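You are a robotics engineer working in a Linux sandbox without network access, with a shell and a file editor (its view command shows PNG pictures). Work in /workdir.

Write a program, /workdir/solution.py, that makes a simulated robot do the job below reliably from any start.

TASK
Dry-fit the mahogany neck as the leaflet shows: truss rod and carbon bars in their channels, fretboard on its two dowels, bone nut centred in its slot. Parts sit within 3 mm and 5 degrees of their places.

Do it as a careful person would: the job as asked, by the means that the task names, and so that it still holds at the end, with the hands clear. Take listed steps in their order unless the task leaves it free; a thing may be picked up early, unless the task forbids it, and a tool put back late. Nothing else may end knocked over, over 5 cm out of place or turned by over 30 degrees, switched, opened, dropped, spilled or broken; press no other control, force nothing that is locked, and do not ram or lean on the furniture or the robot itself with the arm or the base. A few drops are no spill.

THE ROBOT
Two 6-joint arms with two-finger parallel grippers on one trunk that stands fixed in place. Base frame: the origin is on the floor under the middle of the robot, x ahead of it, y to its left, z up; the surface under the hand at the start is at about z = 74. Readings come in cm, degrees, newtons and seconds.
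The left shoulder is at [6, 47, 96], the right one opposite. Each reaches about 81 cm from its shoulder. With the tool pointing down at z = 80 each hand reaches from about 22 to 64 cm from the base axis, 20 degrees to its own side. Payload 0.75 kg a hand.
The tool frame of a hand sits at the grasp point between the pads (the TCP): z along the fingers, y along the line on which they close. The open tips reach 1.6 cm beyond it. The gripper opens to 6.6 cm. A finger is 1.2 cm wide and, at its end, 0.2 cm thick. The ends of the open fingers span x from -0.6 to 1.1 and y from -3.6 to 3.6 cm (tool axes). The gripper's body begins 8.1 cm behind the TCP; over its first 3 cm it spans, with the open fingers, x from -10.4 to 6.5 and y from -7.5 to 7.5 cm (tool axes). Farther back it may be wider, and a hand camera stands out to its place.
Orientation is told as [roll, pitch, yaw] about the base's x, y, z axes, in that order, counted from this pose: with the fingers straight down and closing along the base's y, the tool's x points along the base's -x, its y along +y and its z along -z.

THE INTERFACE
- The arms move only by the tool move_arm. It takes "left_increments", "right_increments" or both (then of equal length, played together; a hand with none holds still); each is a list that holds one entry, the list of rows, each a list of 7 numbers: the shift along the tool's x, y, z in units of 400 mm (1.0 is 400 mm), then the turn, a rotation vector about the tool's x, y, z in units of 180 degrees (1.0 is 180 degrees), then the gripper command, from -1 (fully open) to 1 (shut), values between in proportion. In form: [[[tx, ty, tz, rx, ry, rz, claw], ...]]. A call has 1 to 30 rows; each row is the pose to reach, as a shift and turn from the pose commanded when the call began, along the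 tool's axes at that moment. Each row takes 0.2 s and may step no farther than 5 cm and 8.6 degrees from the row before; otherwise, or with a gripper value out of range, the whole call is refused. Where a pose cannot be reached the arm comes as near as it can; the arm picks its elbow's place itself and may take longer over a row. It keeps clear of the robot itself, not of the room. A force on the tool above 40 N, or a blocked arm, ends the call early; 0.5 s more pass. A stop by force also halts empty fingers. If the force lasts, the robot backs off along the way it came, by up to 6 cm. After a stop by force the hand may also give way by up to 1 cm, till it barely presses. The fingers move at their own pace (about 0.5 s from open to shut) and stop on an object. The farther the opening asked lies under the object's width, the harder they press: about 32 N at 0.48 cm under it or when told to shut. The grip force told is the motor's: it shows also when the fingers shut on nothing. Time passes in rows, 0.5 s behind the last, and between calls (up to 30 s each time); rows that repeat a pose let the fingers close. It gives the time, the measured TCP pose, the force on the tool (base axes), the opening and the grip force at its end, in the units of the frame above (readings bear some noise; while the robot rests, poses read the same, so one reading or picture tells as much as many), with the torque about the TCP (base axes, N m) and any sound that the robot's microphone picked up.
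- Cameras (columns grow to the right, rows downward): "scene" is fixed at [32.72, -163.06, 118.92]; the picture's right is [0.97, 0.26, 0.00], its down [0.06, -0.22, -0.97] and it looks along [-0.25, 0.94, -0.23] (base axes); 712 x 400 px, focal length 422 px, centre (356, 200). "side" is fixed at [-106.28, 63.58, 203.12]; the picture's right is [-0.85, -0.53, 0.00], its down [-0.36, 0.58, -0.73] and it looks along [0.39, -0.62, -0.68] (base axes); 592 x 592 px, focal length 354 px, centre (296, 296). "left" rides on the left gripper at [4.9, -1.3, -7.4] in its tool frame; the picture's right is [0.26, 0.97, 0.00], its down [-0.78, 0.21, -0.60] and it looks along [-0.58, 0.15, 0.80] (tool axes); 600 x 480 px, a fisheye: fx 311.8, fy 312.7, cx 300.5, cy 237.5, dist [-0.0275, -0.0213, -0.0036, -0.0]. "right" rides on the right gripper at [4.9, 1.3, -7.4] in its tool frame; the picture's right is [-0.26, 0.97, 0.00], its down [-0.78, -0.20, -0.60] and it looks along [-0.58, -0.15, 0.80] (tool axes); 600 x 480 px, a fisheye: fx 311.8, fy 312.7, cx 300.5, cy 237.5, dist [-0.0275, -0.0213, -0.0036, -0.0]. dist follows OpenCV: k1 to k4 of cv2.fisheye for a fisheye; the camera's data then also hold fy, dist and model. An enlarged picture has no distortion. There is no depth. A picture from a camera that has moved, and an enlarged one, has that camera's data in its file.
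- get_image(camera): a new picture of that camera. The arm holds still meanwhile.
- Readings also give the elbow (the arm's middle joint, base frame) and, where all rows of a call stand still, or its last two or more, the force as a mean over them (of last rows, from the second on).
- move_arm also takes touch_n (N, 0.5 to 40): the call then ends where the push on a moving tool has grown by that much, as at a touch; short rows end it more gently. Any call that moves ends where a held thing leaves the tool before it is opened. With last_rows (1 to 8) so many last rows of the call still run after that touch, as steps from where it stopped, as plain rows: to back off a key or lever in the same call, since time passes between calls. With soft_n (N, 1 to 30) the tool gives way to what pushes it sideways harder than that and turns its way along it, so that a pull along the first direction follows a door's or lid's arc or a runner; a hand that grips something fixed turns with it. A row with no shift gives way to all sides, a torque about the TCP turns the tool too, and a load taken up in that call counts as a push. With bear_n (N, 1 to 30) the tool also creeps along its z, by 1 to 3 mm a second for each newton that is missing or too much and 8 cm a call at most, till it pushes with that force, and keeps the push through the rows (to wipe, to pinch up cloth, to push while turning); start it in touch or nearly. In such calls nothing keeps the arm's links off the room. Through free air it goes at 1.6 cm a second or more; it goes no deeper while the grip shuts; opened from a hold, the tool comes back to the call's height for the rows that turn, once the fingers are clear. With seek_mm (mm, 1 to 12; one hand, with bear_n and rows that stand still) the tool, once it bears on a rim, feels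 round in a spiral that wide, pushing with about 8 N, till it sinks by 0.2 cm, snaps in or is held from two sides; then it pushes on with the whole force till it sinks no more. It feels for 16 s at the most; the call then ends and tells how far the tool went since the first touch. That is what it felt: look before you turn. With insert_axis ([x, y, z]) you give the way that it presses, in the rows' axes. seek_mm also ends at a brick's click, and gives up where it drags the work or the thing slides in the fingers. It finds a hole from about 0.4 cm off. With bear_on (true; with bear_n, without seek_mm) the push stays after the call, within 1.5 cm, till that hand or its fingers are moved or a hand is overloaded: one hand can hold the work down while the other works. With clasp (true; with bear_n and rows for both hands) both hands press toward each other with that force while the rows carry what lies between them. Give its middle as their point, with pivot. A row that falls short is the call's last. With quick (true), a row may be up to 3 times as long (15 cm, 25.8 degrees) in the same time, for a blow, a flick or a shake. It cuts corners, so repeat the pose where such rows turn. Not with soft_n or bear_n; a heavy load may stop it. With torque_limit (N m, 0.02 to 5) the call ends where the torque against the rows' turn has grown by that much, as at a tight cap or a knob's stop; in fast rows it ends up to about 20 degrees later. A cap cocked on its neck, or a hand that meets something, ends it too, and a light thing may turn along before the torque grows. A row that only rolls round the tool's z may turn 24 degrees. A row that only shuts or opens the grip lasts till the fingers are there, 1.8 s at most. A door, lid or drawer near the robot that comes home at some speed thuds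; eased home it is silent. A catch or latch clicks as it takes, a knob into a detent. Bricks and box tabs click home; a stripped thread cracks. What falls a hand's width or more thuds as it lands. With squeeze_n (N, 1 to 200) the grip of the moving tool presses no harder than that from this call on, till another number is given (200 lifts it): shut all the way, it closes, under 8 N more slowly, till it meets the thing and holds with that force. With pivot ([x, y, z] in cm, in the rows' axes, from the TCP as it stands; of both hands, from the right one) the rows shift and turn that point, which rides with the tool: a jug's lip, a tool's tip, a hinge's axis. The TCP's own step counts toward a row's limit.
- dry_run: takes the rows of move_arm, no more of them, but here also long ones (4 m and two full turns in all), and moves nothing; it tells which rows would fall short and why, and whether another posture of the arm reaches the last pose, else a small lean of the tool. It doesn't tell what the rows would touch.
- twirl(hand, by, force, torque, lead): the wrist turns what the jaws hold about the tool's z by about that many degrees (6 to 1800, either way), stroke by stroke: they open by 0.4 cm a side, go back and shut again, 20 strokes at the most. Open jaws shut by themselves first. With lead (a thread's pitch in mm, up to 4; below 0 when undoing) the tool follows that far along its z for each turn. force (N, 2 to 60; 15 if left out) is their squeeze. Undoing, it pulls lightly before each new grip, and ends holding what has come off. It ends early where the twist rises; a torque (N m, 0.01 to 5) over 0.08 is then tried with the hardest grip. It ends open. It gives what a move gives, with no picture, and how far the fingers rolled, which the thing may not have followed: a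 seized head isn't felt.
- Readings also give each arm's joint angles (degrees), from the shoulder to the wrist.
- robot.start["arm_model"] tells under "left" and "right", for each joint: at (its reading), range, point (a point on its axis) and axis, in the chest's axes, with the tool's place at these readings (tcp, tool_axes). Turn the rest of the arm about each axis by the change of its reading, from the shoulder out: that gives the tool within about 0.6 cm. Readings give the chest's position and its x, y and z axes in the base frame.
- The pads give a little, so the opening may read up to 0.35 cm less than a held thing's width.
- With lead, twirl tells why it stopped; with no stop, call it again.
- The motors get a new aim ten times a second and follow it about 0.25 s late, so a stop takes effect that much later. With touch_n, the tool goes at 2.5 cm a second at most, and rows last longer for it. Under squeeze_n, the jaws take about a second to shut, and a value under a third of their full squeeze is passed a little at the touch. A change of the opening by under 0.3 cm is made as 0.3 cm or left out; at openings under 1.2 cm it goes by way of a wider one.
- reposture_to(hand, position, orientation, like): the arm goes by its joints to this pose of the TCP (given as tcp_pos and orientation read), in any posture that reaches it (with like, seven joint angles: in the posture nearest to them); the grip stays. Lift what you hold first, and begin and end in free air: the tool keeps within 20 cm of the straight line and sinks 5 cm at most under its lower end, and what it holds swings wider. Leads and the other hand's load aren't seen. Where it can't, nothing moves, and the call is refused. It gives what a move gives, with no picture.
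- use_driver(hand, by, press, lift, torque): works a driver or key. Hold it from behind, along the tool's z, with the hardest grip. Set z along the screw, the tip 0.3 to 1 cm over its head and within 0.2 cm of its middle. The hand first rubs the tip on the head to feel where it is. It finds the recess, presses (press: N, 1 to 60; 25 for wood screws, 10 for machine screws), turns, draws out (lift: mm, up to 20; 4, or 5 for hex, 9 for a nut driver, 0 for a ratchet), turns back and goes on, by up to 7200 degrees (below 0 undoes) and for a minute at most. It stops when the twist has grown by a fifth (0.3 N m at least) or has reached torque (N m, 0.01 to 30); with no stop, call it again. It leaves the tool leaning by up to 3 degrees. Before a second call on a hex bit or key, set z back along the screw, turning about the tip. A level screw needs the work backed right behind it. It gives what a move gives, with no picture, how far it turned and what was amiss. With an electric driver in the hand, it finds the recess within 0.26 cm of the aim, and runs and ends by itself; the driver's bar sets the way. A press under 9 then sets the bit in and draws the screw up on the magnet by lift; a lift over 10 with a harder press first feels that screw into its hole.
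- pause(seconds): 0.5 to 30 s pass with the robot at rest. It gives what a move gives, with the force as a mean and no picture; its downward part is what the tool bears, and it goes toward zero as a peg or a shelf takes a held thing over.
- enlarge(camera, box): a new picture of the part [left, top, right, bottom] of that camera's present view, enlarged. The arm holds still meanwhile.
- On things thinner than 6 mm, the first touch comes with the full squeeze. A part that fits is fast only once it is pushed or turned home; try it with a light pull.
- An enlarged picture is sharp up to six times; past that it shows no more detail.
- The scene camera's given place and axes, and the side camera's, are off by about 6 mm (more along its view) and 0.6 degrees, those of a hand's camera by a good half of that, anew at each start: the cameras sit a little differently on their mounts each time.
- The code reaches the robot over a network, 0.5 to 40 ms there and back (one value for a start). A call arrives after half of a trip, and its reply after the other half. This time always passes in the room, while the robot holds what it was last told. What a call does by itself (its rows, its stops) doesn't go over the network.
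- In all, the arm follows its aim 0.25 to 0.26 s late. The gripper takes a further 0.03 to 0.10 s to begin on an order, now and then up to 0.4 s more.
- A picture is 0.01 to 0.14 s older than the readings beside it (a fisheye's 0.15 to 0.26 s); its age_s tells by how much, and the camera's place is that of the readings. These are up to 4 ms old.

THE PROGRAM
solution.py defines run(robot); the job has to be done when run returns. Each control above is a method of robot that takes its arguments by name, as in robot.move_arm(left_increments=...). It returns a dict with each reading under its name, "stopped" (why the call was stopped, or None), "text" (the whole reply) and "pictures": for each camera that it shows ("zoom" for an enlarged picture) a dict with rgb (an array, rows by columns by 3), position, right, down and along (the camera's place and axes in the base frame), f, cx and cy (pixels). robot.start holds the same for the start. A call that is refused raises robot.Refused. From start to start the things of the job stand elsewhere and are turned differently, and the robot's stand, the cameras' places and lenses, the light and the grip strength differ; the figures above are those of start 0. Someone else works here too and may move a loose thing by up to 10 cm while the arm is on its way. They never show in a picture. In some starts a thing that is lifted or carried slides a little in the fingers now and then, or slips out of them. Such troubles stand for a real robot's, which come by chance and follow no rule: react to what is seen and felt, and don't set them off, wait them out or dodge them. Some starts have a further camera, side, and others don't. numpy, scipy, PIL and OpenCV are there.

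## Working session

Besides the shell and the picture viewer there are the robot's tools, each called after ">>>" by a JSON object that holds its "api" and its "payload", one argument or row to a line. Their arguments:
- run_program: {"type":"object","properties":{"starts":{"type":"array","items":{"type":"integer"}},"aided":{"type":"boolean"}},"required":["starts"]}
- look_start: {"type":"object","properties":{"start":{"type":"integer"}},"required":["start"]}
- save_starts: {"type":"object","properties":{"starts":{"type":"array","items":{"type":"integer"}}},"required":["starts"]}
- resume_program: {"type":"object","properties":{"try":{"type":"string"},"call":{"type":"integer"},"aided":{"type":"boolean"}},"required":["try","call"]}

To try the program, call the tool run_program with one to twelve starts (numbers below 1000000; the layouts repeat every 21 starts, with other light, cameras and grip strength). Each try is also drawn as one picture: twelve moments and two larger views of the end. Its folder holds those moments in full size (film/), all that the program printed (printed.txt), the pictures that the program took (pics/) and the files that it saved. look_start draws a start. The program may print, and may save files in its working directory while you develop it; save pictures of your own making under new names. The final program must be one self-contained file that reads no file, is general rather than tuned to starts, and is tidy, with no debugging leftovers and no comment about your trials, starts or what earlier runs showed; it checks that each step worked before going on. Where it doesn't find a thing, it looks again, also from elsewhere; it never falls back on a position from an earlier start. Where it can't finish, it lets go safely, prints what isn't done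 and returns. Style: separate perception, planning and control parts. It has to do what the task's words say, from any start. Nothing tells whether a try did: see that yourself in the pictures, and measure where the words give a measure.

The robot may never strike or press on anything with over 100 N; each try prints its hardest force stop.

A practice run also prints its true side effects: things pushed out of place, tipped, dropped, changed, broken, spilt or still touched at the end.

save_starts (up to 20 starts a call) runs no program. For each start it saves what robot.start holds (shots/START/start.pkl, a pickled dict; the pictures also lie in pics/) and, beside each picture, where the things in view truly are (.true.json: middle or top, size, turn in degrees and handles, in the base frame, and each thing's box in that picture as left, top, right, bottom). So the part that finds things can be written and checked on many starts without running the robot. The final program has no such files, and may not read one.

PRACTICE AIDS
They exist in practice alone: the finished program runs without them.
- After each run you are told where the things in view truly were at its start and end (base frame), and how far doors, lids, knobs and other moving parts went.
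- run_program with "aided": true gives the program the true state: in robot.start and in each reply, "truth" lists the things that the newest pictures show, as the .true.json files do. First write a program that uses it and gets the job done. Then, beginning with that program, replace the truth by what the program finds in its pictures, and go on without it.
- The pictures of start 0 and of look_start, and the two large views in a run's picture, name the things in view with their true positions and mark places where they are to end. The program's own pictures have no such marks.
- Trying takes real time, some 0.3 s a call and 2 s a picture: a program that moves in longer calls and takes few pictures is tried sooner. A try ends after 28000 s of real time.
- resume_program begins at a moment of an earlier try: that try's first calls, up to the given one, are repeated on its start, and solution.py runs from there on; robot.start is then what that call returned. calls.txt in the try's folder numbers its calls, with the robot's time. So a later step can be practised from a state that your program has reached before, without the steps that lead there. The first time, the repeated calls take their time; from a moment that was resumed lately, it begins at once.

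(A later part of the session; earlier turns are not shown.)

>>> {"api": "run_program", "payload": {
  "starts": [196,217,238,190,191,193,189,194,195,197,202,206],
  "aided": true
}}

```text
start 196: the program ran to its end; ended at 47 s after 42 calls; force stops 0; side effects: none; picture: runs/044_start196/film.png
truly, at the start (base frame, cm): blue truss rod middle [54.5, -22.0, 75.8], turned -86.0 degrees; carbon bar middle [46.1, -22.5, 75.7], turned -86.0 degrees; carbon bar middle [50.3, -22.2, 75.7], turned -86.0 degrees; dotted fretboard middle [74.9, -28.6, 75.7], turned -86.0 degrees; black dowel middle [47.6, 2.5, 74.9], turned -54.0 degrees; black dowel middle [48.2, -21.7, 74.9], turned 15.0 degrees; bone top nut middle [47.4, 16.9, 74.6], turned 24.0 degrees; dowel block middle [49.5, 9.0, 75.0], turned -90.0 degrees; rod rest middle [50.3, -22.2, 74.8], turned -86.0 degrees; mahogany neck middle [63.0, -15.4, 76.0], turned -90.0 degrees; brown pickup box lid flap middle [59.5, 31.2, 74.1], turned to 0.0 degrees (shut 90.0, open 0.0); brown pickup box right lid wing middle [48.2, 40.7, 74.1], turned to 0.0 degrees (shut 90.0, open 0.0)
truly, at the end (base frame, cm): blue truss rod middle [54.5, -22.0, 75.8], turned -86.0 degrees; carbon bar middle [46.1, -22.5, 75.7], turned -86.0 degrees; carbon bar middle [50.3, -22.2, 75.7], turned -86.0 degrees; dotted fretboard middle [74.9, -28.6, 75.7], turned -86.0 degrees; black dowel middle [47.6, 2.5, 74.9], turned -54.0 degrees; black dowel middle [48.2, -21.7, 74.9], turned 15.0 degrees; bone top nut middle [47.4, 16.9, 74.6], turned 24.0 degrees; brown pickup box right lid wing middle [48.2, 40.7, 74.1], turned to 0.0 degrees (shut 90.0, open 0.0); brown pickup box right back ear middle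 [47.2, 51.4, 74.1], turned to 0.0 degrees (shut 90.0, open 0.0); gold speed knob middle [47.7, -57.3, 76.5], turned 90.0 degrees; rod rest middle [50.3, -22.2, 74.8], turned -86.0 degrees; gold speed knob middle [47.7, -62.5, 76.5], turned 90.0 degrees; brown pickup box right side middle [47.2, 62.2, 74.1], turned to 0.0 degrees (shut 90.0, open 0.0); gold speed knob middle [53.5, -57.3, 76.5], turned 90.0 degrees; brown pickup box lid middle [59.5, 41.1, 74.1], turned to 0.0 degrees (shut 90.0, open 0.0); gold speed knob middle [47.7, -67.7, 76.5], turned 90.0 degrees
truly, parts that move: brown pickup box lid flap turns from 90 (shut) to 0 (open) degrees: 0 at the start, 0 to 0 on the way, 0 at the end; brown pickup box right lid wing turns from 90 (shut) to 0 (open) degrees: 0 at the start, 0 to 0 on the way, 0 at the end; brown pickup box right back ear turns from 90 (shut) to 0 (open) degrees: 0 at the start, 0 to 0 on the way, 0 at the end; brown pickup box right side turns from 90 (shut) to 0 (open) degrees: 0 at the start, 0 to 0 on the way, 0 at the end; brown pickup box lid turns from 90 (shut) to 0 (open) degrees: 0 at the start, 0 to 0 on the way, 0 at the end; brown pickup box back wall turns from 90 (shut) to 0 (open) degrees: -0 at the start, -0 to -0 on the way, -0 at the end

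start 217: the program ran to its end; ended at 2907 s after 1951 calls; force stops 0; side effects: none; picture: runs/044_start217/film.png
truly, at the start (base frame, cm): blue truss rod middle [54.5, -22.0, 75.8], turned -87.0 degrees; carbon bar middle [46.1, -22.5, 75.7], turned -87.0 degrees; carbon bar middle [50.3, -22.3, 75.7], turned -87.0 degrees; dotted fretboard middle [74.9, -28.7, 75.7], turned -86.0 degrees; black dowel middle [48.1, -21.7, 74.9], turned 15.0 degrees; bone top nut middle [47.4, 16.9, 74.6], turned 24.0 degrees; dowel block middle [49.5, 9.0, 75.0], turned -90.0 degrees; rod rest middle [50.3, -22.3, 74.8], turned -87.0 degrees; brown pickup box lid flap middle [59.5, 31.2, 74.1], turned to 0.0 degrees (shut 90.0, open 0.0); brown pickup box right lid wing middle [48.3, 40.7, 74.1], turned to 0.0 degrees (shut 90.0, open 0.0); mahogany neck middle [63.0, -15.4, 76.0], turned -90.0 degrees
truly, at the end (base frame, cm): blue truss rod middle [63.0, -25.9, 76.6], turned -90.0 degrees; carbon bar middle [61.9, -23.9, 76.7], turned -90.0 degrees; carbon bar middle [64.2, -23.8, 76.7], turned -90.0 degrees; dotted fretboard middle [72.2, -29.7, 75.7], turned -97.0 degrees; bone top nut middle [47.4, 16.9, 74.6], turned 24.0 degrees; brown pickup box right lid wing middle [48.3, 40.7, 74.1], turned to 0.0 degrees (shut 90.0, open 0.0); brown pickup box right back ear middle [47.2, 51.4, 74.1], turned to 0.0 degrees (shut 90.0, open 0.0); gold speed knob middle [47.7, -57.3, 76.5], turned 90.0 degrees; rod rest middle [48.7, -22.3, 74.8], turned -81.0 degrees; brown pickup box right side middle [47.2, 62.2, 74.1], turned to 0.0 degrees (shut 90.0, open 0.0); gold speed knob middle [53.5, -57.3, 76.5], turned 90.0 degrees; brown pickup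 box lid middle [59.5, 41.0, 74.1], turned to 0.0 degrees (shut 90.0, open 0.0); brown pickup box lid flap middle [59.5, 31.2, 74.1], turned to 0.0 degrees (shut 90.0, open 0.0); brown pickup box back wall middle [59.5, 51.3, 74.1], turned to -0.0 degrees (shut 90.0, open 0.0); thumbwheel post middle [59.3, -57.5, 76.5], turned 90.0 degrees
truly, parts that move: brown pickup box lid flap turns from 90 (shut) to 0 (open) degrees: 0 at the start, 0 to 0 on the way, 0 at the end; brown pickup box right lid wing turns from 90 (shut) to 0 (open) degrees: 0 at the start, 0 to 0 on the way, 0 at the end; brown pickup box right back ear turns from 90 (shut) to 0 (open) degrees: 0 at the start, 0 to 0 on the way, 0 at the end; brown pickup box right side turns from 90 (shut) to 0 (open) degrees: 0 at the start, 0 to 0 on the way, 0 at the end; brown pickup box lid turns from 90 (shut) to 0 (open) degrees: 0 at the start, 0 to 0 on the way, 0 at the end; brown pickup box back wall turns from 90 (shut) to 0 (open) degrees: -0 at the start, -0 to -0 on the way, -0 at the end; brown pickup box left lid wing turns from 90 (shut) to 0 (open) degrees: 0 at the start, 0 to 0 on the way, 0 at the end; brown pickup box left back ear turns from 90 (shut) to 0 (open) degrees: 0 at the start, 0 to 0 on the way, 0 at the end

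start 238: the program ran to its end; ended at 2391 s after 1631 calls; force stops 0; side effects: none; picture: runs/044_start238/film.png
truly, at the start (base frame, cm): blue truss rod middle [54.5, -22.0, 75.8], turned -87.0 degrees; carbon bar middle [46.1, -22.5, 75.7], turned -87.0 degrees; carbon bar middle [50.3, -22.3, 75.7], turned -87.0 degrees; dotted fretboard middle [74.9, -28.7, 75.7], turned -86.0 degrees; black dowel middle [47.6, 2.5, 74.9], turned -54.0 degrees; bone top nut middle [47.4, 16.9, 74.6], turned 24.0 degrees; rod rest middle [50.3, -22.3, 74.8], turned -87.0 degrees; dowel block middle [49.5, 9.0, 75.0], turned -90.0 degrees; mahogany neck middle [63.0, -15.4, 76.0], turned -90.0 degrees
truly, at the end (base frame, cm): blue truss rod middle [63.0, -25.8, 76.6], turned -90.0 degrees; carbon bar middle [61.8, -24.0, 76.7], turned -90.0 degrees; carbon bar middle [64.2, -24.0, 76.7], turned -90.0 degrees; dotted fretboard middle [62.9, -24.0, 77.4], turned -90.0 degrees; black dowel middle [64.2, -2.2, 76.8], turned -46.0 degrees; bone top nut middle [63.1, -0.1, 77.4], turned 0.0 degrees; brown pickup box right lid wing middle [48.3, 40.7, 74.1], turned to 0.0 degrees (shut 90.0, open 0.0); brown pickup box right back ear middle [47.2, 51.4, 74.1], turned to 0.0 degrees (shut 90.0, open 0.0); gold speed knob middle [47.7, -57.3, 76.5], turned 90.0 degrees; brown pickup box right side middle [47.2, 62.2, 74.1], turned to 0.0 degrees (shut 90.0, open 0.0); rod rest middle [50.1, -22.3, 74.8], turned -87.0 degrees; gold speed knob middle [47.7, -62.5, 76.5], turned 90.0 degrees; gold speed knob middle [53.5, -57.3, 76.5], turned 90.0 degrees; brown pickup box lid middle [59.5, 41.0, 74.1], turned to 0.0 degrees (shut 90.0, open 0.0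); brown pickup box lid flap middle [59.5, 31.2, 74.1], turned to 0.0 degrees (shut 90.0, open 0.0); gold speed knob middle [47.7, -67.7, 76.5], turned 90.0 degrees
truly, parts that move: brown pickup box right lid wing turns from 90 (shut) to 0 (open) degrees: 0 at the start, 0 to 0 on the way, 0 at the end; brown pickup box right back ear turns from 90 (shut) to 0 (open) degrees: 0 at the start, 0 to 0 on the way, 0 at the end; brown pickup box right side turns from 90 (shut) to 0 (open) degrees: 0 at the start, 0 to 0 on the way, 0 at the end; brown pickup box lid turns from 90 (shut) to 0 (open) degrees: 0 at the start, 0 to 0 on the way, 0 at the end; brown pickup box lid flap turns from 90 (shut) to 0 (open) degrees: 0 at the start, 0 to 0 on the way, 0 at the end; brown pickup box back wall turns from 90 (shut) to 0 (open) degrees: -0 at the start, -0 to -0 on the way, -0 at the end; brown pickup box left lid wing turns from 90 (shut) to 0 (open) degrees: 0 at the start, 0 to 0 on the way, 0 at the end; brown pickup box left back ear turns from 90 (shut) to 0 (open) degrees: 0 at the start, 0 to 0 on the way, 0 at the end

start 190: the program ran to its end; ended at 2289 s after 1478 calls; force stops 0; side effects: none; picture: runs/044_start190/film.png
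truly, at the start (base frame, cm): blue truss rod middle [44.2, -4.9, 75.8], turned -94.0 degrees; carbon bar middle [35.9, -4.2, 75.7], turned -94.0 degrees; carbon bar middle [40.1, -4.5, 75.7], turned -94.0 degrees; dotted fretboard middle [64.9, 6.5, 75.7], turned -92.0 degrees; black dowel middle [31.3, 26.9, 74.9], turned 118.0 degrees; black dowel middle [29.8, 5.8, 74.9], turned -135.0 degrees; bone top nut middle [60.1, 15.7, 74.6], turned -104.0 degrees; dowel block middle [39.5, 29.0, 75.0], turned -90.0 degrees; rod rest middle [40.1, -4.5, 74.8], turned -94.0 degrees; mahogany neck middle [53.0, 4.6, 76.0], turned -90.0 degrees; brown pickup box lid flap middle [49.5, 51.2, 74.1], turned to 0.0 degrees (shut 90.0, open 0.0); fretboard rest middle [64.9, 6.5, 74.7], turned -92.0 degrees; gold speed knob middle [37.7, -37.3, 76.5], turned 90.0 degrees; brown pickup box right lid wing middle [38.2, 60.7, 74.1], turned to 0.0 degrees (shut 90.0, open 0.0); brown pickup box lid middle [49.5, 61.1, 74.1], turned to 0.0 degrees (shut 90.0, open 0.0)
truly, at the end (base frame, cm): blue truss rod middle [53.0, -5.8, 76.6], turned -90.0 degrees; carbon bar middle [54.1, -3.9, 76.7], turned -90.0 degrees; carbon bar middle [51.8, -3.9, 76.7], turned -90.0 degrees; dotted fretboard middle [64.9, 6.5, 75.7], turned -92.0 degrees; black dowel middle [54.2, 17.7, 76.9], turned -88.0 degrees; black dowel middle [29.8, 5.8, 74.9], turned -135.0 degrees; bone top nut middle [60.1, 15.7, 74.6], turned -104.0 degrees; gold speed knob middle [37.7, -42.5, 76.5], turned 90.0 degrees; gold speed knob middle [37.7, -37.3, 76.5], turned 90.0 degrees; gold speed knob middle [37.7, -47.7, 76.5], turned 90.0 degrees; cream switch tip middle [43.5, -42.5, 77.0], turned 90.0 degrees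; gold speed knob middle [43.5, -37.3, 76.5], turned 90.0 degrees; dowel block middle [39.5, 29.0, 75.0], turned -90.0 degrees; knurled switch nut middle [43.5, -47.7, 76.7], turned 90.0 degrees; thumbwheel post middle [49.3, -42.5, 76.5], turned 90.0 degrees; thumbwheel post middle [49.3, -37.5, 76.5], turned 90.0 degrees
truly, parts that move: brown pickup box lid flap turns from 90 (shut) to 0 (open) degrees: 0 at the start, 0 to 0 on the way, 0 at the end; brown pickup box right lid wing turns from 90 (shut) to 0 (open) degrees: 0 at the start, 0 to 0 on the way, 0 at the end; brown pickup box lid turns from 90 (shut) to 0 (open) degrees: 0 at the start, 0 to 0 on the way, 0 at the end; brown pickup box right back ear turns from 90 (shut) to 0 (open) degrees: 0 at the start, 0 to 0 on the way, 0 at the end; brown pickup box left lid wing turns from 90 (shut) to 0 (open) degrees: 0 at the start, 0 to 0 on the way, 0 at the end; brown pickup box back wall turns from 90 (shut) to 0 (open) degrees: -0 at the start, -0 to -0 on the way, -0 at the end; brown pickup box left back ear turns from 90 (shut) to 0 (open) degrees: 0 at the start, 0 to 0 on the way, 0 at the end

start 191: the program ran to its end; ended at 2137 s after 1352 calls; force stops 0; side effects: none; picture: runs/044_start191/film.png
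truly, at the start (base frame, cm): blue truss rod middle [47.9, -20.5, 75.8], turned -83.0 degrees; carbon bar middle [39.5, -21.5, 75.7], turned -83.0 degrees; carbon bar middle [43.7, -21.0, 75.7], turned -83.0 degrees; dotted fretboard middle [67.8, -23.9, 75.7], turned -90.0 degrees; black dowel middle [49.8, 11.0, 74.9], turned 37.0 degrees; black dowel middle [45.9, 6.0, 74.9], turned 60.0 degrees; bone top nut middle [41.6, -19.4, 74.6], turned 109.0 degrees; dowel block middle [41.4, 11.6, 75.0], turned -97.0 degrees; rod rest middle [43.7, -21.0, 74.8], turned -83.0 degrees; mahogany neck middle [58.0, -15.4, 76.0], turned -90.0 degrees; brown pickup box lid flap middle [54.5, 31.2, 74.1], turned to 0.0 degrees (shut 90.0, open 0.0); fretboard rest middle [67.8, -23.9, 74.7], turned -90.0 degrees; brown pickup box right lid wing middle [43.2, 40.7, 74.1], turned to 0.0 degrees (shut 90.0, open 0.0); gold speed knob middle [42.7, -57.3, 76.5], turned 90.0 degrees; gold speed knob middle [48.5, -57.3, 76.5], turned 90.0 degrees
truly, at the end (base frame, cm): blue truss rod middle [58.0, -25.8, 76.6], turned -90.0 degrees; carbon bar middle [56.8, -24.0, 76.7], turned -90.0 degrees; carbon bar middle [59.1, -23.9, 76.7], turned -90.0 degrees; dotted fretboard middle [57.9, -24.0, 77.4], turned -90.0 degrees; black dowel middle [59.2, -2.3, 76.8], turned 105.0 degrees; bone top nut middle [57.9, -0.1, 77.4], turned 0.0 degrees; brown pickup box right lid wing middle [43.2, 40.7, 74.1], turned to 0.0 degrees (shut 90.0, open 0.0); brown pickup box right back ear middle [42.2, 51.4, 74.1], turned to 0.0 degrees (shut 90.0, open 0.0); gold speed knob middle [42.7, -57.3, 76.5], turned 90.0 degrees; rod rest middle [44.0, -21.0, 74.8], turned -83.0 degrees; gold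 speed knob middle [42.7, -62.5, 76.5], turned 90.0 degrees; gold speed knob middle [48.5, -57.3, 76.5], turned 90.0 degrees; brown pickup box right side middle [42.2, 62.2, 74.1], turned to 0.0 degrees (shut 90.0, open 0.0); brown pickup box lid middle [54.5, 41.1, 74.1], turned to 0.0 degrees (shut 90.0, open 0.0); cream switch tip middle [48.5, -62.5, 77.0], turned 90.0 degrees; brown pickup box lid flap middle [54.5, 31.2, 74.1], turned to 0.0 degrees (shut 90.0, open 0.0)
truly, parts that move: brown pickup box lid flap turns from 90 (shut) to 0 (open) degrees: 0 at the start, 0 to 0 on the way, 0 at the end; brown pickup box right lid wing turns from 90 (shut) to 0 (open) degrees: 0 at the start, 0 to 0 on the way, 0 at the end; brown pickup box right back ear turns from 90 (shut) to 0 (open) degrees: 0 at the start, 0 to 0 on the way, 0 at the end; brown pickup box right side turns from 90 (shut) to 0 (open) degrees: 0 at the start, 0 to 0 on the way, 0 at the end; brown pickup box lid turns from 90 (shut) to 0 (open) degrees: 0 at the start, 0 to 0 on the way, 0 at the end; brown pickup box back wall turns from 90 (shut) to 0 (open) degrees: -0 at the start, -0 to -0 on the way, -0 at the end; brown pickup box left lid wing turns from 90 (shut) to 0 (open) degrees: 0 at the start, 0 to 0 on the way, 0 at the end; brown pickup box left back ear turns from 90 (shut) to 0 (open) degrees: 0 at the start, 0 to 0 on the way, 0 at the end

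start 193: the program ran to its end; ended at 2506 s after 1672 calls; force stops 0; side effects: none; picture: runs/044_start193/film.png
truly, at the start (base frame, cm): blue truss rod middle [47.5, -21.4, 75.8], turned -93.0 degrees; carbon bar middle [39.1, -21.0, 75.7], turned -93.0 degrees; carbon bar middle [43.3, -21.2, 75.7], turned -93.0 degrees; dotted fretboard middle [73.1, -19.6, 75.7], turned -85.0 degrees; black dowel middle [35.5, 1.7, 74.9], turned -36.0 degrees; black dowel middle [44.1, 4.2, 74.9], turned 38.0 degrees; bone top nut middle [36.3, 17.8, 74.6], turned 97.0 degrees; rod rest middle [43.3, -21.2, 74.8], turned -93.0 degrees; dowel block middle [44.5, 14.0, 75.0], turned -90.0 degrees; mahogany neck middle [58.0, -10.4, 76.0], turned -90.0 degrees; gold speed knob middle [42.7, -52.3, 76.5], turned 90.0 degrees; gold speed knob middle [48.5, -52.3, 76.5], turned 90.0 degrees; thumbwheel post middle [54.3, -52.5, 76.5], turned 90.0 degrees; gold speed knob middle [42.7, -57.5, 76.5], turned 90.0 degrees; cream switch tip middle [48.5, -57.5, 77.0], turned 90.0 degrees; thumbwheel post middle [54.3, -57.5, 76.5], turned 90.0 degrees
truly, at the end (base frame, cm): blue truss rod middle [57.9, -20.9, 76.6], turned -90.0 degrees; carbon bar middle [56.8, -19.0, 76.7], turned -90.0 degrees; carbon bar middle [59.1, -19.0, 76.7], turned -90.0 degrees; dotted fretboard middle [57.9, -19.0, 77.4], turned -90.0 degrees; black dowel middle [59.2, -39.7, 76.9], turned -93.0 degrees; black dowel middle [59.2, 2.7, 76.8], turned 11.0 degrees; bone top nut middle [58.1, 4.8, 77.4], turned 0.0 degrees; brown pickup box right lid wing middle [43.3, 45.7, 74.1], turned to 0.0 degrees (shut 90.0, open 0.0); gold speed knob middle [42.7, -52.3,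 76.5], turned 90.0 degrees; gold speed knob middle [42.7, -57.5, 76.5], turned 90.0 degrees; brown pickup box right back ear middle [42.2, 56.4, 74.1], turned to 0.0 degrees (shut 90.0, open 0.0); gold speed knob middle [48.5, -52.3, 76.5], turned 90.0 degrees; rod rest middle [43.2, -21.2, 74.8], turned -93.0 degrees; cream switch tip middle [48.5, -57.5, 77.0], turned 90.0 degrees; gold speed knob middle [42.7, -62.7, 76.5], turned 90.0 degrees; brown pickup box lid flap middle [54.5, 36.2, 74.1], turned to 0.0 degrees (shut 90.0, open 0.0)
truly, parts that move: brown pickup box right lid wing turns from 90 (shut) to 0 (open) degrees: 0 at the start, 0 to 0 on the way, 0 at the end; brown pickup box right back ear turns from 90 (shut) to 0 (open) degrees: 0 at the start, 0 to 0 on the way, 0 at the end; brown pickup box lid flap turns from 90 (shut) to 0 (open) degrees: 0 at the start, 0 to 0 on the way, 0 at the end; brown pickup box lid turns from 90 (shut) to 0 (open) degrees: 0 at the start, 0 to 0 on the way, 0 at the end; brown pickup box right side turns from 90 (shut) to 0 (open) degrees: 0 at the start, 0 to 0 on the way, 0 at the end; brown pickup box back wall turns from 90 (shut) to 0 (open) degrees: -0 at the start, -0 to -0 on the way, -0 at the end; brown pickup box left lid wing turns from 90 (shut) to 0 (open) degrees: 0 at the start, 0 to 0 on the way, 0 at the end; brown pickup box left back ear turns from 90 (shut) to 0 (open) degrees: 0 at the start, 0 to 0 on the way, 0 at the end

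start 189: the program ran to its end; ended at 2187 s after 1484 calls; force stops 0; side effects: none; picture: runs/044_start189/film.png
truly, at the start (base frame, cm): blue truss rod middle [42.0, -28.9, 75.8], turned -89.0 degrees; carbon bar middle [33.6, -29.0, 75.7], turned -89.0 degrees; carbon bar middle [37.8, -28.9, 75.7], turned -89.0 degrees; dotted fretboard middle [63.4, -23.4, 75.7], turned -89.0 degrees; black dowel middle [33.5, -0.2, 74.9], turned -146.0 degrees; black dowel middle [32.4, 2.4, 74.9], turned 121.0 degrees; bone top nut middle [46.0, 16.7, 74.6], turned 89.0 degrees; dowel block middle [39.5, 9.0, 75.0], turned -90.0 degrees; rod rest middle [37.8, -28.9, 74.8], turned -89.0 degrees; mahogany neck middle [53.0, -15.4, 76.0], turned -90.0 degrees; gold speed knob middle [37.7, -57.3, 76.5], turned 90.0 degrees; gold speed knob middle [43.5, -57.3, 76.5], turned 90.0 degrees; brown pickup box lid flap middle [49.5, 31.2, 74.1], turned to 0.0 degrees (shut 90.0, open 0.0); gold speed knob middle [37.7, -62.5, 76.5], turned 90.0 degrees; fretboard rest middle [63.4, -23.4, 74.7], turned -89.0 degrees; cream switch tip middle [43.5, -62.5, 77.0], turned 90.0 degrees
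truly, at the end (base frame, cm): blue truss rod middle [53.0, -25.9, 76.6], turned -90.0 degrees; carbon bar middle [51.8, -24.0, 76.7], turned -90.0 degrees; carbon bar middle [54.1, -24.1, 76.7], turned -90.0 degrees; dotted fretboard middle [53.0, -24.2, 77.4], turned -90.0 degrees; bone top nut middle [52.9, -0.2, 77.4], turned -180.0 degrees; brown pickup box right lid wing middle [38.3, 40.7, 74.1], turned to 0.0 degrees (shut 90.0, open 0.0); rod rest middle [37.8, -28.9, 74.8], turned -89.0 degrees; brown pickup box right back ear middle [37.2, 51.4, 74.1], turned to 0.0 degrees (shut 90.0, open 0.0); gold speed knob middle [37.7, -57.3, 76.5], turned 90.0 degrees; gold speed knob middle [43.5, -57.3, 76.5], turned 90.0 degrees; gold speed knob middle [37.7, -62.5, 76.5], turned 90.0 degrees; brown pickup box lid middle [49.5, 41.0, 74.1], turned to 0.0 degrees (shut 90.0, open 0.0); brown pickup box lid flap middle [49.5, 31.2, 74.1], turned to 0.0 degrees (shut 90.0, open 0.0); cream switch tip middle [43.5, -62.5, 77.0], turned 90.0 degrees; brown pickup box back wall middle [49.5, 51.3, 74.1], turned to -0.0 degrees (shut 90.0, open 0.0); thumbwheel post middle [49.3, -57.5, 76.5], turned 90.0 degrees
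truly, parts that move: brown pickup box lid flap turns from 90 (shut) to 0 (open) degrees: 0 at the start, 0 to 0 on the way, 0 at the end; brown pickup box right lid wing turns from 90 (shut) to 0 (open) degrees: 0 at the start, 0 to 0 on the way, 0 at the end; brown pickup box right back ear turns from 90 (shut) to 0 (open) degrees: 0 at the start, 0 to 0 on the way, 0 at the end; brown pickup box lid turns from 90 (shut) to 0 (open) degrees: 0 at the start, 0 to 0 on the way, 0 at the end; brown pickup box right side turns from 90 (shut) to 0 (open) degrees: 0 at the start, 0 to 0 on the way, 0 at the end; brown pickup box back wall turns from 90 (shut) to 0 (open) degrees: -0 at the start, -0 to -0 on the way, -0 at the end; brown pickup box left lid wing turns from 90 (shut) to 0 (open) degrees: 0 at the start, 0 to 0 on the way, 0 at the end; brown pickup box left back ear turns from 90 (shut) to 0 (open) degrees: 0 at the start, 0 to 0 on the way, 0 at the end

start 194: the program ran to its end; ended at 1478 s after 979 calls; force stops 0; side effects: none; picture: runs/044_start194/film.png
truly, at the start (base frame, cm): blue truss rod middle [49.9, -21.6, 75.8], turned -93.0 degrees; carbon bar middle [41.5, -21.2, 75.7], turned -93.0 degrees; carbon bar middle [45.7, -21.4, 75.7], turned -93.0 degrees; dotted fretboard middle [69.5, -21.9, 75.7], turned -90.0 degrees; black dowel middle [37.0, 18.0, 74.9], turned 50.0 degrees; black dowel middle [52.6, 5.7, 74.9], turned 41.0 degrees; bone top nut middle [47.7, -10.7, 75.5], turned -96.0 degrees; dowel block middle [44.5, 9.0, 75.0], turned -90.0 degrees; rod rest middle [45.7, -21.4, 74.8], turned -93.0 degrees; mahogany neck middle [58.0, -15.4, 76.0], turned -90.0 degrees; brown pickup box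 lid flap middle [54.5, 31.2, 74.1], turned to 0.0 degrees (shut 90.0, open 0.0); brown pickup box right lid wing middle [43.2, 40.7, 74.1], turned to 0.0 degrees (shut 90.0, open 0.0); gold speed knob middle [42.7, -57.3, 76.5], turned 90.0 degrees
truly, at the end (base frame, cm): blue truss rod middle [52.3, -21.8, 74.4], turned -90.0 degrees; carbon bar middle [41.4, -21.2, 75.7], turned -92.0 degrees; carbon bar middle [45.6, -21.4, 75.7], turned -92.0 degrees; dotted fretboard middle [69.5, -21.9, 75.7], turned -90.0 degrees; black dowel middle [37.0, 18.0, 74.9], turned 50.0 degrees; black dowel middle [52.6, 5.7, 74.9], turned 41.0 degrees; bone top nut middle [47.5, -11.0, 75.4], turned -93.0 degrees; brown pickup box right lid wing middle [43.2, 40.7, 74.1], turned to 0.0 degrees (shut 90.0, open 0.0); brown pickup box right back ear middle [42.2, 51.4, 74.1], turned to 0.0 degrees (shut 90.0, open 0.0); gold speed knob middle [42.7, -57.3, 76.5], turned 90.0 degrees; gold speed knob middle [42.7, -62.5, 76.5], turned 90.0 degrees; gold speed knob middle [48.5, -57.3, 76.5], turned 90.0 degrees; rod rest middle [45.6, -21.4, 74.8], turned -92.0 degrees; brown pickup box right side middle [42.2, 62.2, 74.1], turned to 0.0 degrees (shut 90.0, open 0.0); brown pickup box lid middle [54.5, 41.1, 74.1], turned to 0.0 degrees (shut 90.0, open 0.0); brown pickup box lid flap middle [54.5, 31.2, 74.1], turned to 0.0 degrees (shut 90.0, open 0.0)
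truly, parts that move: brown pickup box lid flap turns from 90 (shut) to 0 (open) degrees: 0 at the start, 0 to 0 on the way, 0 at the end; brown pickup box right lid wing turns from 90 (shut) to 0 (open) degrees: 0 at the start, 0 to 0 on the way, 0 at the end; brown pickup box right back ear turns from 90 (shut) to 0 (open) degrees: 0 at the start, 0 to 0 on the way, 0 at the end; brown pickup box right side turns from 90 (shut) to 0 (open) degrees: 0 at the start, 0 to 0 on the way, 0 at the end; brown pickup box lid turns from 90 (shut) to 0 (open) degrees: 0 at the start, 0 to 0 on the way, 0 at the end; brown pickup box back wall turns from 90 (shut) to 0 (open) degrees: -0 at the start, -0 to -0 on the way, -0 at the end; brown pickup box left lid wing turns from 90 (shut) to 0 (open) degrees: 0 at the start, 0 to 0 on the way, 0 at the end; brown pickup box left back ear turns from 90 (shut) to 0 (open) degrees: 0 at the start, 0 to 0 on the way, 0 at the end

start 195: the program ran to its end; ended at 3577 s after 2345 calls; force stops 0; side effects: none; picture: runs/044_start195/film.png
truly, at the start (base frame, cm): blue truss rod middle [41.5, -3.3, 75.8], turned -91.0 degrees; carbon bar middle [33.1, -3.2, 75.7], turned -91.0 degrees; carbon bar middle [37.3, -3.2, 75.7], turned -91.0 degrees; dotted fretboard middle [64.1, -2.0, 75.7], turned -91.0 degrees; black dowel middle [32.9, 19.4, 74.9], turned -76.0 degrees; bone top nut middle [62.0, 11.3, 76.6], turned -54.0 degrees; dowel block middle [39.5, 29.0, 75.0], turned -90.0 degrees; rod rest middle [37.3, -3.2, 74.8], turned -91.0 degrees; mahogany neck middle [53.0, 4.6, 76.0], turned -90.0 degrees; gold speed knob middle [37.7, -37.3, 76.5], turned 90.0 degrees; gold speed knob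 middle [43.5, -37.3, 76.5], turned 90.0 degrees; brown pickup box lid flap middle [49.5, 51.2, 74.1], turned to 0.0 degrees (shut 90.0, open 0.0); fretboard rest middle [64.1, -2.0, 74.7], turned -91.0 degrees
truly, at the end (base frame, cm): blue truss rod middle [53.0, -5.8, 76.6], turned -90.0 degrees; carbon bar middle [54.2, -3.9, 76.7], turned -90.0 degrees; carbon bar middle [51.9, -3.9, 76.7], turned -90.0 degrees; dotted fretboard middle [52.9, -3.9, 77.4], turned -90.0 degrees; black dowel middle [54.2, 17.8, 76.8], turned 5.0 degrees; bone top nut middle [53.1, 19.9, 77.4], turned 0.0 degrees; gold speed knob middle [37.7, -37.3, 76.5], turned 90.0 degrees; gold speed knob middle [37.7, -42.5, 76.5], turned 90.0 degrees; gold speed knob middle [37.7, -47.7, 76.5], turned 90.0 degrees; cream switch tip middle [43.5, -42.5, 77.0], turned 90.0 degrees; gold speed knob middle [43.5, -37.3, 76.5], turned 90.0 degrees; dowel block middle [39.5, 29.0, 75.0], turned -90.0 degrees; knurled switch nut middle [43.5, -47.7, 76.7], turned 90.0 degrees; thumbwheel post middle [49.3, -37.5, 76.5], turned 90.0 degrees; thumbwheel post middle [49.3, -42.5, 76.5], turned 90.0 degrees; cream switch ring middle [49.3, -47.7, 76.6], turned -90.0 degrees
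truly, parts that move: brown pickup box lid flap turns from 90 (shut) to 0 (open) degrees: 0 at the start, 0 to 0 on the way, 0 at the end; brown pickup box right lid wing turns from 90 (shut) to 0 (open) degrees: 0 at the start, 0 to 0 on the way, 0 at the end; brown pickup box lid turns from 90 (shut) to 0 (open) degrees: 0 at the start, 0 to 0 on the way, 0 at the end; brown pickup box right back ear turns from 90 (shut) to 0 (open) degrees: 0 at the start, 0 to 0 on the way, 0 at the end; brown pickup box left lid wing turns from 90 (shut) to 0 (open) degrees: 0 at the start, 0 to 0 on the way, 0 at the end; brown pickup box back wall turns from 90 (shut) to 0 (open) degrees: -0 at the start, -0 to -0 on the way, -0 at the end

start 197: the program ran to its end; ended at 3307 s after 2276 calls; force stops 0; side effects: none; picture: runs/044_start197/film.png
truly, at the start (base frame, cm): blue truss rod middle [41.3, -20.0, 75.8], turned -89.0 degrees; carbon bar middle [32.9, -20.1, 75.7], turned -89.0 degrees; carbon bar middle [37.1, -20.0, 75.7], turned -89.0 degrees; dotted fretboard middle [66.0, -16.6, 75.7], turned -92.0 degrees; black dowel middle [44.8, 1.2, 74.9], turned -15.0 degrees; bone top nut middle [31.6, 16.6, 74.6], turned -66.0 degrees; rod rest middle [37.1, -20.0, 74.8], turned -89.0 degrees; mahogany neck middle [53.0, -15.4, 76.0], turned -90.0 degrees; dowel block middle [37.0, 11.2, 75.0], turned -101.0 degrees; fretboard rest middle [66.0, -16.6, 74.7], turned -92.0 degrees
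truly, at the end (base frame, cm): blue truss rod middle [53.1, -26.4, 76.6], turned -90.0 degrees; carbon bar middle [32.9, -20.1, 75.7], turned -89.0 degrees; carbon bar middle [37.1, -20.0, 75.7], turned -89.0 degrees; dotted fretboard middle [66.0, -16.6, 75.7], turned -92.0 degrees; black dowel middle [58.9, -4.2, 74.9], turned 55.0 degrees; black dowel middle [44.8, 1.2, 74.9], turned -15.0 degrees; brown pickup box right lid wing middle [38.3, 40.7, 74.1], turned to 0.0 degrees (shut 90.0, open 0.0); brown pickup box right back ear middle [37.2, 51.4, 74.1], turned to 0.0 degrees (shut 90.0, open 0.0); rod rest middle [37.0, -20.0, 74.8], turned -89.0 degrees; gold speed knob middle [43.5, -57.3, 76.5], turned 90.0 degrees; brown pickup box lid middle [49.5, 41.0, 74.1], turned to 0.0 degrees (shut 90.0, open 0.0); brown pickup box right side middle [37.2, 62.2, 74.1], turned to 0.0 degrees (shut 90.0, open 0.0); brown pickup box lid flap middle [49.5, 31.2, 74.1], turned to 0.0 degrees (shut 90.0, open 0.0); brown pickup box back wall middle [49.5, 51.3, 74.1], turned to -0.0 degrees (shut 90.0, open 0.0); thumbwheel post middle [49.3, -57.5, 76.5], turned 90.0 degrees; dowel block middle [37.0, 11.2, 75.0], turned -101.0 degrees
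truly, parts that move: brown pickup box right lid wing turns from 90 (shut) to 0 (open) degrees: 0 at the start, 0 to 0 on the way, 0 at the end; brown pickup box right back ear turns from 90 (shut) to 0 (open) degrees: 0 at the start, 0 to 0 on the way, 0 at the end; brown pickup box lid turns from 90 (shut) to 0 (open) degrees: 0 at the start, 0 to 0 on the way, 0 at the end; brown pickup box right side turns from 90 (shut) to 0 (open) degrees: 0 at the start, 0 to 0 on the way, 0 at the end; brown pickup box lid flap turns from 90 (shut) to 0 (open) degrees: 0 at the start, 0 to 0 on the way, 0 at the end; brown pickup box back wall turns from 90 (shut) to 0 (open) degrees: -0 at the start, -0 to -0 on the way, -0 at the end; brown pickup box left lid wing turns from 90 (shut) to 0 (open) degrees: 0 at the start, 0 to 0 on the way, 0 at the end; brown pickup box left back ear turns from 90 (shut) to 0 (open) degrees: 0 at the start, 0 to 0 on the way, 0 at the end

start 202: the program ran to its end; ended at 1818 s after 1226 calls; force stops 0; side effects: none; picture: runs/044_start202/film.png
truly, at the start (base frame, cm): blue truss rod middle [33.5, -13.0, 75.8], turned -90.0 degrees; carbon bar middle [25.1, -13.0, 75.7], turned -90.0 degrees; carbon bar middle [29.3, -13.0, 75.7], turned -90.0 degrees; dotted fretboard middle [54.7, -10.6, 75.7], turned -90.0 degrees; black dowel middle [34.4, 10.6, 74.9], turned -83.0 degrees; black dowel middle [36.1, -6.3, 74.9], turned 132.0 degrees; bone top nut middle [50.1, -4.8, 74.6], turned 116.0 degrees; dowel block middle [29.5, 19.0, 75.0], turned -90.0 degrees; mahogany neck middle [43.0, -5.4, 76.0], turned -90.0 degrees; rod rest middle [29.3, -13.0, 74.8], turned -90.0 degrees; fretboard rest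 middle [54.7, -10.6, 74.7], turned -90.0 degrees; thumbwheel post middle [39.3, -47.5, 76.5], turned 90.0 degrees; gold speed knob middle [33.5, -47.3, 76.5], turned 90.0 degrees; tailpiece stud middle [44.5, -47.5, 76.3], turned 90.0 degrees; gold speed knob middle [27.7, -47.3, 76.5], turned 90.0 degrees; cream switch tip middle [33.5, -52.5, 77.0], turned 90.0 degrees
truly, at the end (base frame, cm): blue truss rod middle [42.9, -15.8, 76.6], turned -90.0 degrees; carbon bar middle [44.1, -13.9, 76.7], turned -90.0 degrees; carbon bar middle [41.8, -13.9, 76.7], turned -90.0 degrees; dotted fretboard middle [42.9, -14.0, 77.4], turned -90.0 degrees; black dowel middle [44.3, 7.7, 76.9], turned 101.0 degrees; bone top nut middle [43.0, 9.8, 77.4], turned 180.0 degrees; gold speed knob middle [27.7, -47.3, 76.5], turned 90.0 degrees; gold speed knob middle [33.5, -47.3, 76.5], turned 90.0 degrees; gold speed knob middle [27.7, -52.5, 76.5], turned 90.0 degrees; cream switch tip middle [33.5, -52.5, 77.0], turned 90.0 degrees; brown pickup box right lid wing middle [28.3, 50.7, 74.1], turned to 0.0 degrees (shut 90.0, open 0.0); thumbwheel post middle [39.3, -47.5, 76.5], turned 90.0 degrees; brown pickup box lid flap middle [39.5, 41.2, 74.1], turned to 0.0 degrees (shut 90.0, open 0.0); gold speed knob middle [27.7, -57.7, 76.5], turned 90.0 degrees; thumbwheel post middle [39.3, -52.5, 76.5], turned 90.0 degrees; knurled switch nut middle [33.5, -57.7, 76.7], turned 90.0 degrees
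truly, parts that move: brown pickup box right lid wing turns from 90 (shut) to 0 (open) degrees: 0 at the start, 0 to 0 on the way, 0 at the end; brown pickup box lid flap turns from 90 (shut) to 0 (open) degrees: 0 at the start, 0 to 0 on the way, 0 at the end; brown pickup box lid turns from 90 (shut) to 0 (open) degrees: 0 at the start, 0 to 0 on the way, 0 at the end; brown pickup box right back ear turns from 90 (shut) to 0 (open) degrees: 0 at the start, 0 to 0 on the way, 0 at the end; brown pickup box back wall turns from 90 (shut) to 0 (open) degrees: -0 at the start, -0 to -0 on the way, -0 at the end; brown pickup box left lid wing turns from 90 (shut) to 0 (open) degrees: 0 at the start, 0 to 0 on the way, 0 at the end

start 206: the program ran to its end; ended at 1646 s after 1122 calls; force stops 0; side effects: none; picture: runs/044_start206/film.png
truly, at the start (base frame, cm): blue truss rod middle [47.9, -23.6, 75.8], turned -92.0 degrees; carbon bar middle [39.5, -23.3, 75.7], turned -92.0 degrees; carbon bar middle [43.7, -23.5, 75.7], turned -92.0 degrees; dotted fretboard middle [68.7, -18.7, 75.7], turned -87.0 degrees; black dowel middle [48.8, 19.0, 74.9], turned 64.0 degrees; bone top nut middle [38.1, -0.6, 74.6], turned -157.0 degrees; dowel block middle [44.5, 9.0, 75.0], turned -90.0 degrees; rod rest middle [43.7, -23.5, 74.8], turned -92.0 degrees; mahogany neck middle [58.0, -15.4, 76.0], turned -90.0 degrees; brown pickup box lid flap middle [54.5, 31.2, 74.1], turned to 0.0 degrees (shut 90.0, open 0.0); gold speed knob middle [42.7, -57.3, 76.5], turned 90.0 degrees; gold speed knob middle [48.5, -57.3, 76.5], turned 90.0 degrees; brown pickup box right lid wing middle [43.3, 40.7, 74.1], turned to 0.0 degrees (shut 90.0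, open 0.0); gold speed knob middle [42.7, -62.5, 76.5], turned 90.0 degrees
truly, at the end (base frame, cm): blue truss rod middle [58.0, -25.8, 76.6], turned -90.0 degrees; carbon bar middle [56.9, -23.9, 76.7], turned -90.0 degrees; carbon bar middle [59.2, -23.9, 76.7], turned -90.0 degrees; dotted fretboard middle [57.9, -23.9, 77.4], turned -90.0 degrees; black dowel middle [59.2, -2.2, 76.8], turned 6.0 degrees; bone top nut middle [58.1, -0.1, 77.4], turned 180.0 degrees; gold speed knob middle [42.7, -57.3, 76.5], turned 90.0 degrees; rod rest middle [43.2, -23.5, 74.8], turned -93.0 degrees; gold speed knob middle [42.7, -62.5, 76.5], turned 90.0 degrees; gold speed knob middle [48.5, -57.3, 76.5], turned 90.0 degrees; brown pickup box right side middle [42.2, 62.2, 74.1], turned to 0.0 degrees (shut 90.0, open 0.0); brown pickup box lid middle [54.5, 41.0, 74.1], turned to 0.0 degrees (shut 90.0, open 0.0); brown pickup box lid flap middle [54.5, 31.2, 74.1], turned to 0.0 degrees (shut 90.0, open 0.0); cream switch tip middle [48.5, -62.5, 77.0], turned 90.0 degrees; brown pickup box back wall middle [54.5, 51.3, 74.1], turned to -0.0 degrees (shut 90.0, open 0.0); gold speed knob middle [42.7, -67.7, 76.5], turned 90.0 degrees
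truly, parts that move: brown pickup box lid flap turns from 90 (shut) to 0 (open) degrees: 0 at the start, 0 to 0 on the way, 0 at the end; brown pickup box right lid wing turns from 90 (shut) to 0 (open) degrees: 0 at the start, 0 to 0 on the way, 0 at the end; brown pickup box right back ear turns from 90 (shut) to 0 (open) degrees: 0 at the start, 0 to 0 on the way, 0 at the end; brown pickup box right side turns from 90 (shut) to 0 (open) degrees: 0 at the start, 0 to 0 on the way, 0 at the end; brown pickup box lid turns from 90 (shut) to 0 (open) degrees: 0 at the start, 0 to 0 on the way, 0 at the end; brown pickup box back wall turns from 90 (shut) to 0 (open) degrees: -0 at the start, -0 to -0 on the way, -0 at the end; brown pickup box left lid wing turns from 90 (shut) to 0 (open) degrees: 0 at the start, 0 to 0 on the way, 0 at the end; brown pickup box left back ear turns from 90 (shut) to 0 (open) degrees: 0 at the start, 0 to 0 on the way, 0 at the end
```

```bash
cd /workdir; for s in 196 217 238 190 191 193 189 194 195 197 202 206; do echo "== $s"; grep -E 'Setb|seated\.|Not fit|Error|DROP' runs/044_start$s/out.txt | cut -c1-150; done
```

```text
== 196
Setback: there is no way for the right hand.
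Setback: there is no way for the right hand.
Setback: there is no way for the right hand.
Setback: there is no way for the right hand.
Setback: there is no way for the right hand.
Setback: there is no way for the right hand.
Setback: there is no way for the right hand.
Not fitted: truss rod, carbon bar, dowel, fretboard, nut.
== 217
Setback: the right arm stopped: stopped in row 8 (right hand): the held thing left the tool; the commanded pose is now the measured one.
      land 8/-53Setback: the right arm would be stretched too far.
Setback: the fretboard is out of reach.
Setback: the fretboard is out of reach.
Setback: the fretboard is out of reach.
Setback: the fretboard is out of reach.
Setback: the fretboard is out of reach.
Not fitted: fretboard, nut.
== 238
Setback: the fretboard is out of reach.
Setback: the fretboard is out of reach.
Setback: the fretboard is out of reach.
Setback: the right arm stopped: stopped in row 10 (right hand): the held thing left the tool; the commanded pose is now the measured one.
Setback: the nut is gripped too low.
All parts are seated.
== 190
[ 59 c186 498s] DROP side 2.3 -45
Setback: there is no way for the right hand.
Setback: the dowel was not found.
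Setback: the dowel is out of reach.
Setback: the dowel was not found.
Setback: the dowel was not found.
Setback: the dowel was not found.
Setback: the dowel is out of reach.
Not fitted: dowel, fretboard, nut.
== 191
[ 51 c160 473s] DROP side -2.3 -45
Setback: there is no way for the right hand.
Setback: the nut is gripped too low.
All parts are seated.
== 193
[ 51 c159 484s] DROP side 2.3 -45
Setback: there is no way for the right hand.
      land 20/6 26/58 13/-10 5/-10      land 19/-26 12/-23 13/-22 15/-24 29/-15 18/-27 19/-28 16/-30 15/-29 16/-27 14/-29 17/-30 16/-32 17/-34 19/-35 
      land 13/-55 37/11 10/-11      land 16/-19 11/-16 7/-22 17/-18 8/-27 17/-22 16/-24 16/-24 13/-27 16/-25 16/-28 6/-32 11/-27 16/-26 16/-28 19/-29 
[307 c1203 2115s] DROP fretboard 2 0.6 tip [-12.75 -19 7.88]
Setback: the held thing left the tool (injected).
Setback: the right arm stopped: stopped in row 1 (right hand): the held thing left the tool; the commanded pose is now the measured one.
All parts are seated.
== 189
[ 51 c161 493s] DROP truss rod 2 0.4 tip [-0.07 -10.71 6.52]
Setback: the held thing left the tool (injected).
[226 c764 1440s] DROP fretboard 2 0.6 tip [-0.09 -8.14 5.26]
Setback: the held thing left the tool (injected).
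All parts are seated.
== 194
[ 51 c169 506s] DROP truss rod 2 0.6 tip [-0.3 -10.61 5.64]
Setback: the held thing left the tool (injected).
Setback: the truss rod is not where it should be.
Setback: the truss rod is not where it should be.
Setback: the right hand has lost its part.
Setback: the truss rod is out of reach.
Setback: the truss rod is out of reach.
Setback: the truss rod is out of reach.
Not fitted: truss rod, carbon bar, dowel, fretboard, nut.
== 195
[ 51 c160 492s] DROP truss rod 2 0.75 tip [-0.08 -10.78 5.22]
Setback: the held thing left the tool (injected).
      land 21/-15Setback: the right arm would be stretched too far.
[460 c1783 2879s] DROP fretboard 2 0.45 tip [-7.71 -23.73 7.45]
Setback: the held thing left the tool (injected).
Setback: the fretboard is not where it should be.
All parts are seated.
== 197
Setback: the truss rod is not seated.
Setback: the truss rod is not seated.
Setback: the truss rod is not seated.
Setback: the truss rod is not seated.
Setback: the truss rod is not seated.
Setback: the truss rod is not seated.
Setback: the truss rod is not seated.
Not fitted: truss rod, carbon bar, dowel, fretboard, nut.
== 202
[ 55 c180 518s] DROP truss rod 3 0.3 tip [0.25 -10.68 5.31]
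Setback: the held thing left the tool (injected).
[217 c775 1472s] DROP fretboard 2 1.0 tip [-0.08 -8.16 5.8]
Setback: the held thing left the tool (injected).
Setback: the nut is not where it should be.
All parts are seated.
== 206
[ 51 c159 487s] DROP truss rod 2 0.3 tip [0.04 -10.92 6.7]
Setback: the held thing left the tool (injected).
[237 c810 1509s] DROP fretboard 2 0.85 tip [-14.63 -17.33 5.44]
Setback: the held thing left the tool (injected).
All parts are seated.
```

```bash
cd /workdir && cat runs/044_start196/out.txt | cut -c1-200 | head -60
```

```text
[  1 c6 6s] mount [0.05 0.17 -0.27][-0.1 0 0.1] ((0, 0, 0), np.float64(1.0))
[  2 c7 10s]   first right n1 sup 0.74/165 x 0.33/3 d [-16.78  20.91  72.48  -1.09   0.76 178.3 ] [] eye [ 33. -22. 105.]
[  2 c10 14s] NOWAY right q [ 19. -28. 128.   0.  79.  19.] other [-19. -27. 128.  -0.  79. -19.] [[12.0, 44.0, 48.0, -20.0, 82.0, -105.0], [5.0, 47.0, 40.0, -10.0, 88.0, -98.0]] [-0.85 13.04 21.  ]
Setback: there is no way for the right hand.
[  2 c15 17s] NOWAY right q [ 19. -27. 127.   0.  80.  19.] other [-20. -28. 127.  -0.  79. -20.] [[12.0, 44.0, 48.0, -20.0, 82.0, -105.0], [5.0, 47.0, 40.0, -10.0, 88.0, -98.0]] [-0.85 13.04 21.  ]
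Setback: there is no way for the right hand.
[  2 c20 20s] NOWAY right q [ 19. -28. 127.   0.  80.  20.] other [-19. -26. 127.   0.  79. -19.] [[12.0, 44.0, 48.0, -20.0, 82.0, -105.0], [5.0, 47.0, 40.0, -10.0, 88.0, -98.0]] [-0.85 13.04 21.  ]
Setback: there is no way for the right hand.
[  2 c25 24s] NOWAY right q [ 19. -28. 127.  -0.  80.  20.] other [-19. -28. 127.  -0.  79. -19.] [[12.0, 44.0, 48.0, -20.0, 82.0, -105.0], [5.0, 47.0, 40.0, -10.0, 88.0, -98.0]] [-0.85 13.04 21.  ]
Setback: there is no way for the right hand.
[  2 c30 28s] NOWAY right q [ 19. -27. 127.   0.  79.  19.] other [-19. -26. 127.   0.  79. -19.] [[12.0, 44.0, 48.0, -20.0, 82.0, -105.0], [5.0, 47.0, 40.0, -10.0, 88.0, -98.0]] [-0.85 13.04 21.  ]
Setback: there is no way for the right hand.
[  2 c35 32s] NOWAY right q [ 19. -27. 128.  -0.  79.  20.] other [-19. -28. 127.  -0.  79. -19.] [[12.0, 44.0, 48.0, -20.0, 82.0, -105.0], [5.0, 47.0, 40.0, -10.0, 88.0, -98.0]] [-0.85 13.04 21.  ]
Setback: there is no way for the right hand.
[  2 c40 35s] NOWAY right q [ 19. -28. 127.  -0.  80.  20.] other [-19. -26. 127.   0.  79. -20.] [[12.0, 44.0, 48.0, -20.0, 82.0, -105.0], [5.0, 47.0, 40.0, -10.0, 88.0, -98.0]] [-0.85 13.04 21.  ]
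Setback: there is no way for the right hand.
Not fitted: truss rod, carbon bar, dowel, fretboard, nut.
[  2 c42 36s] END
```

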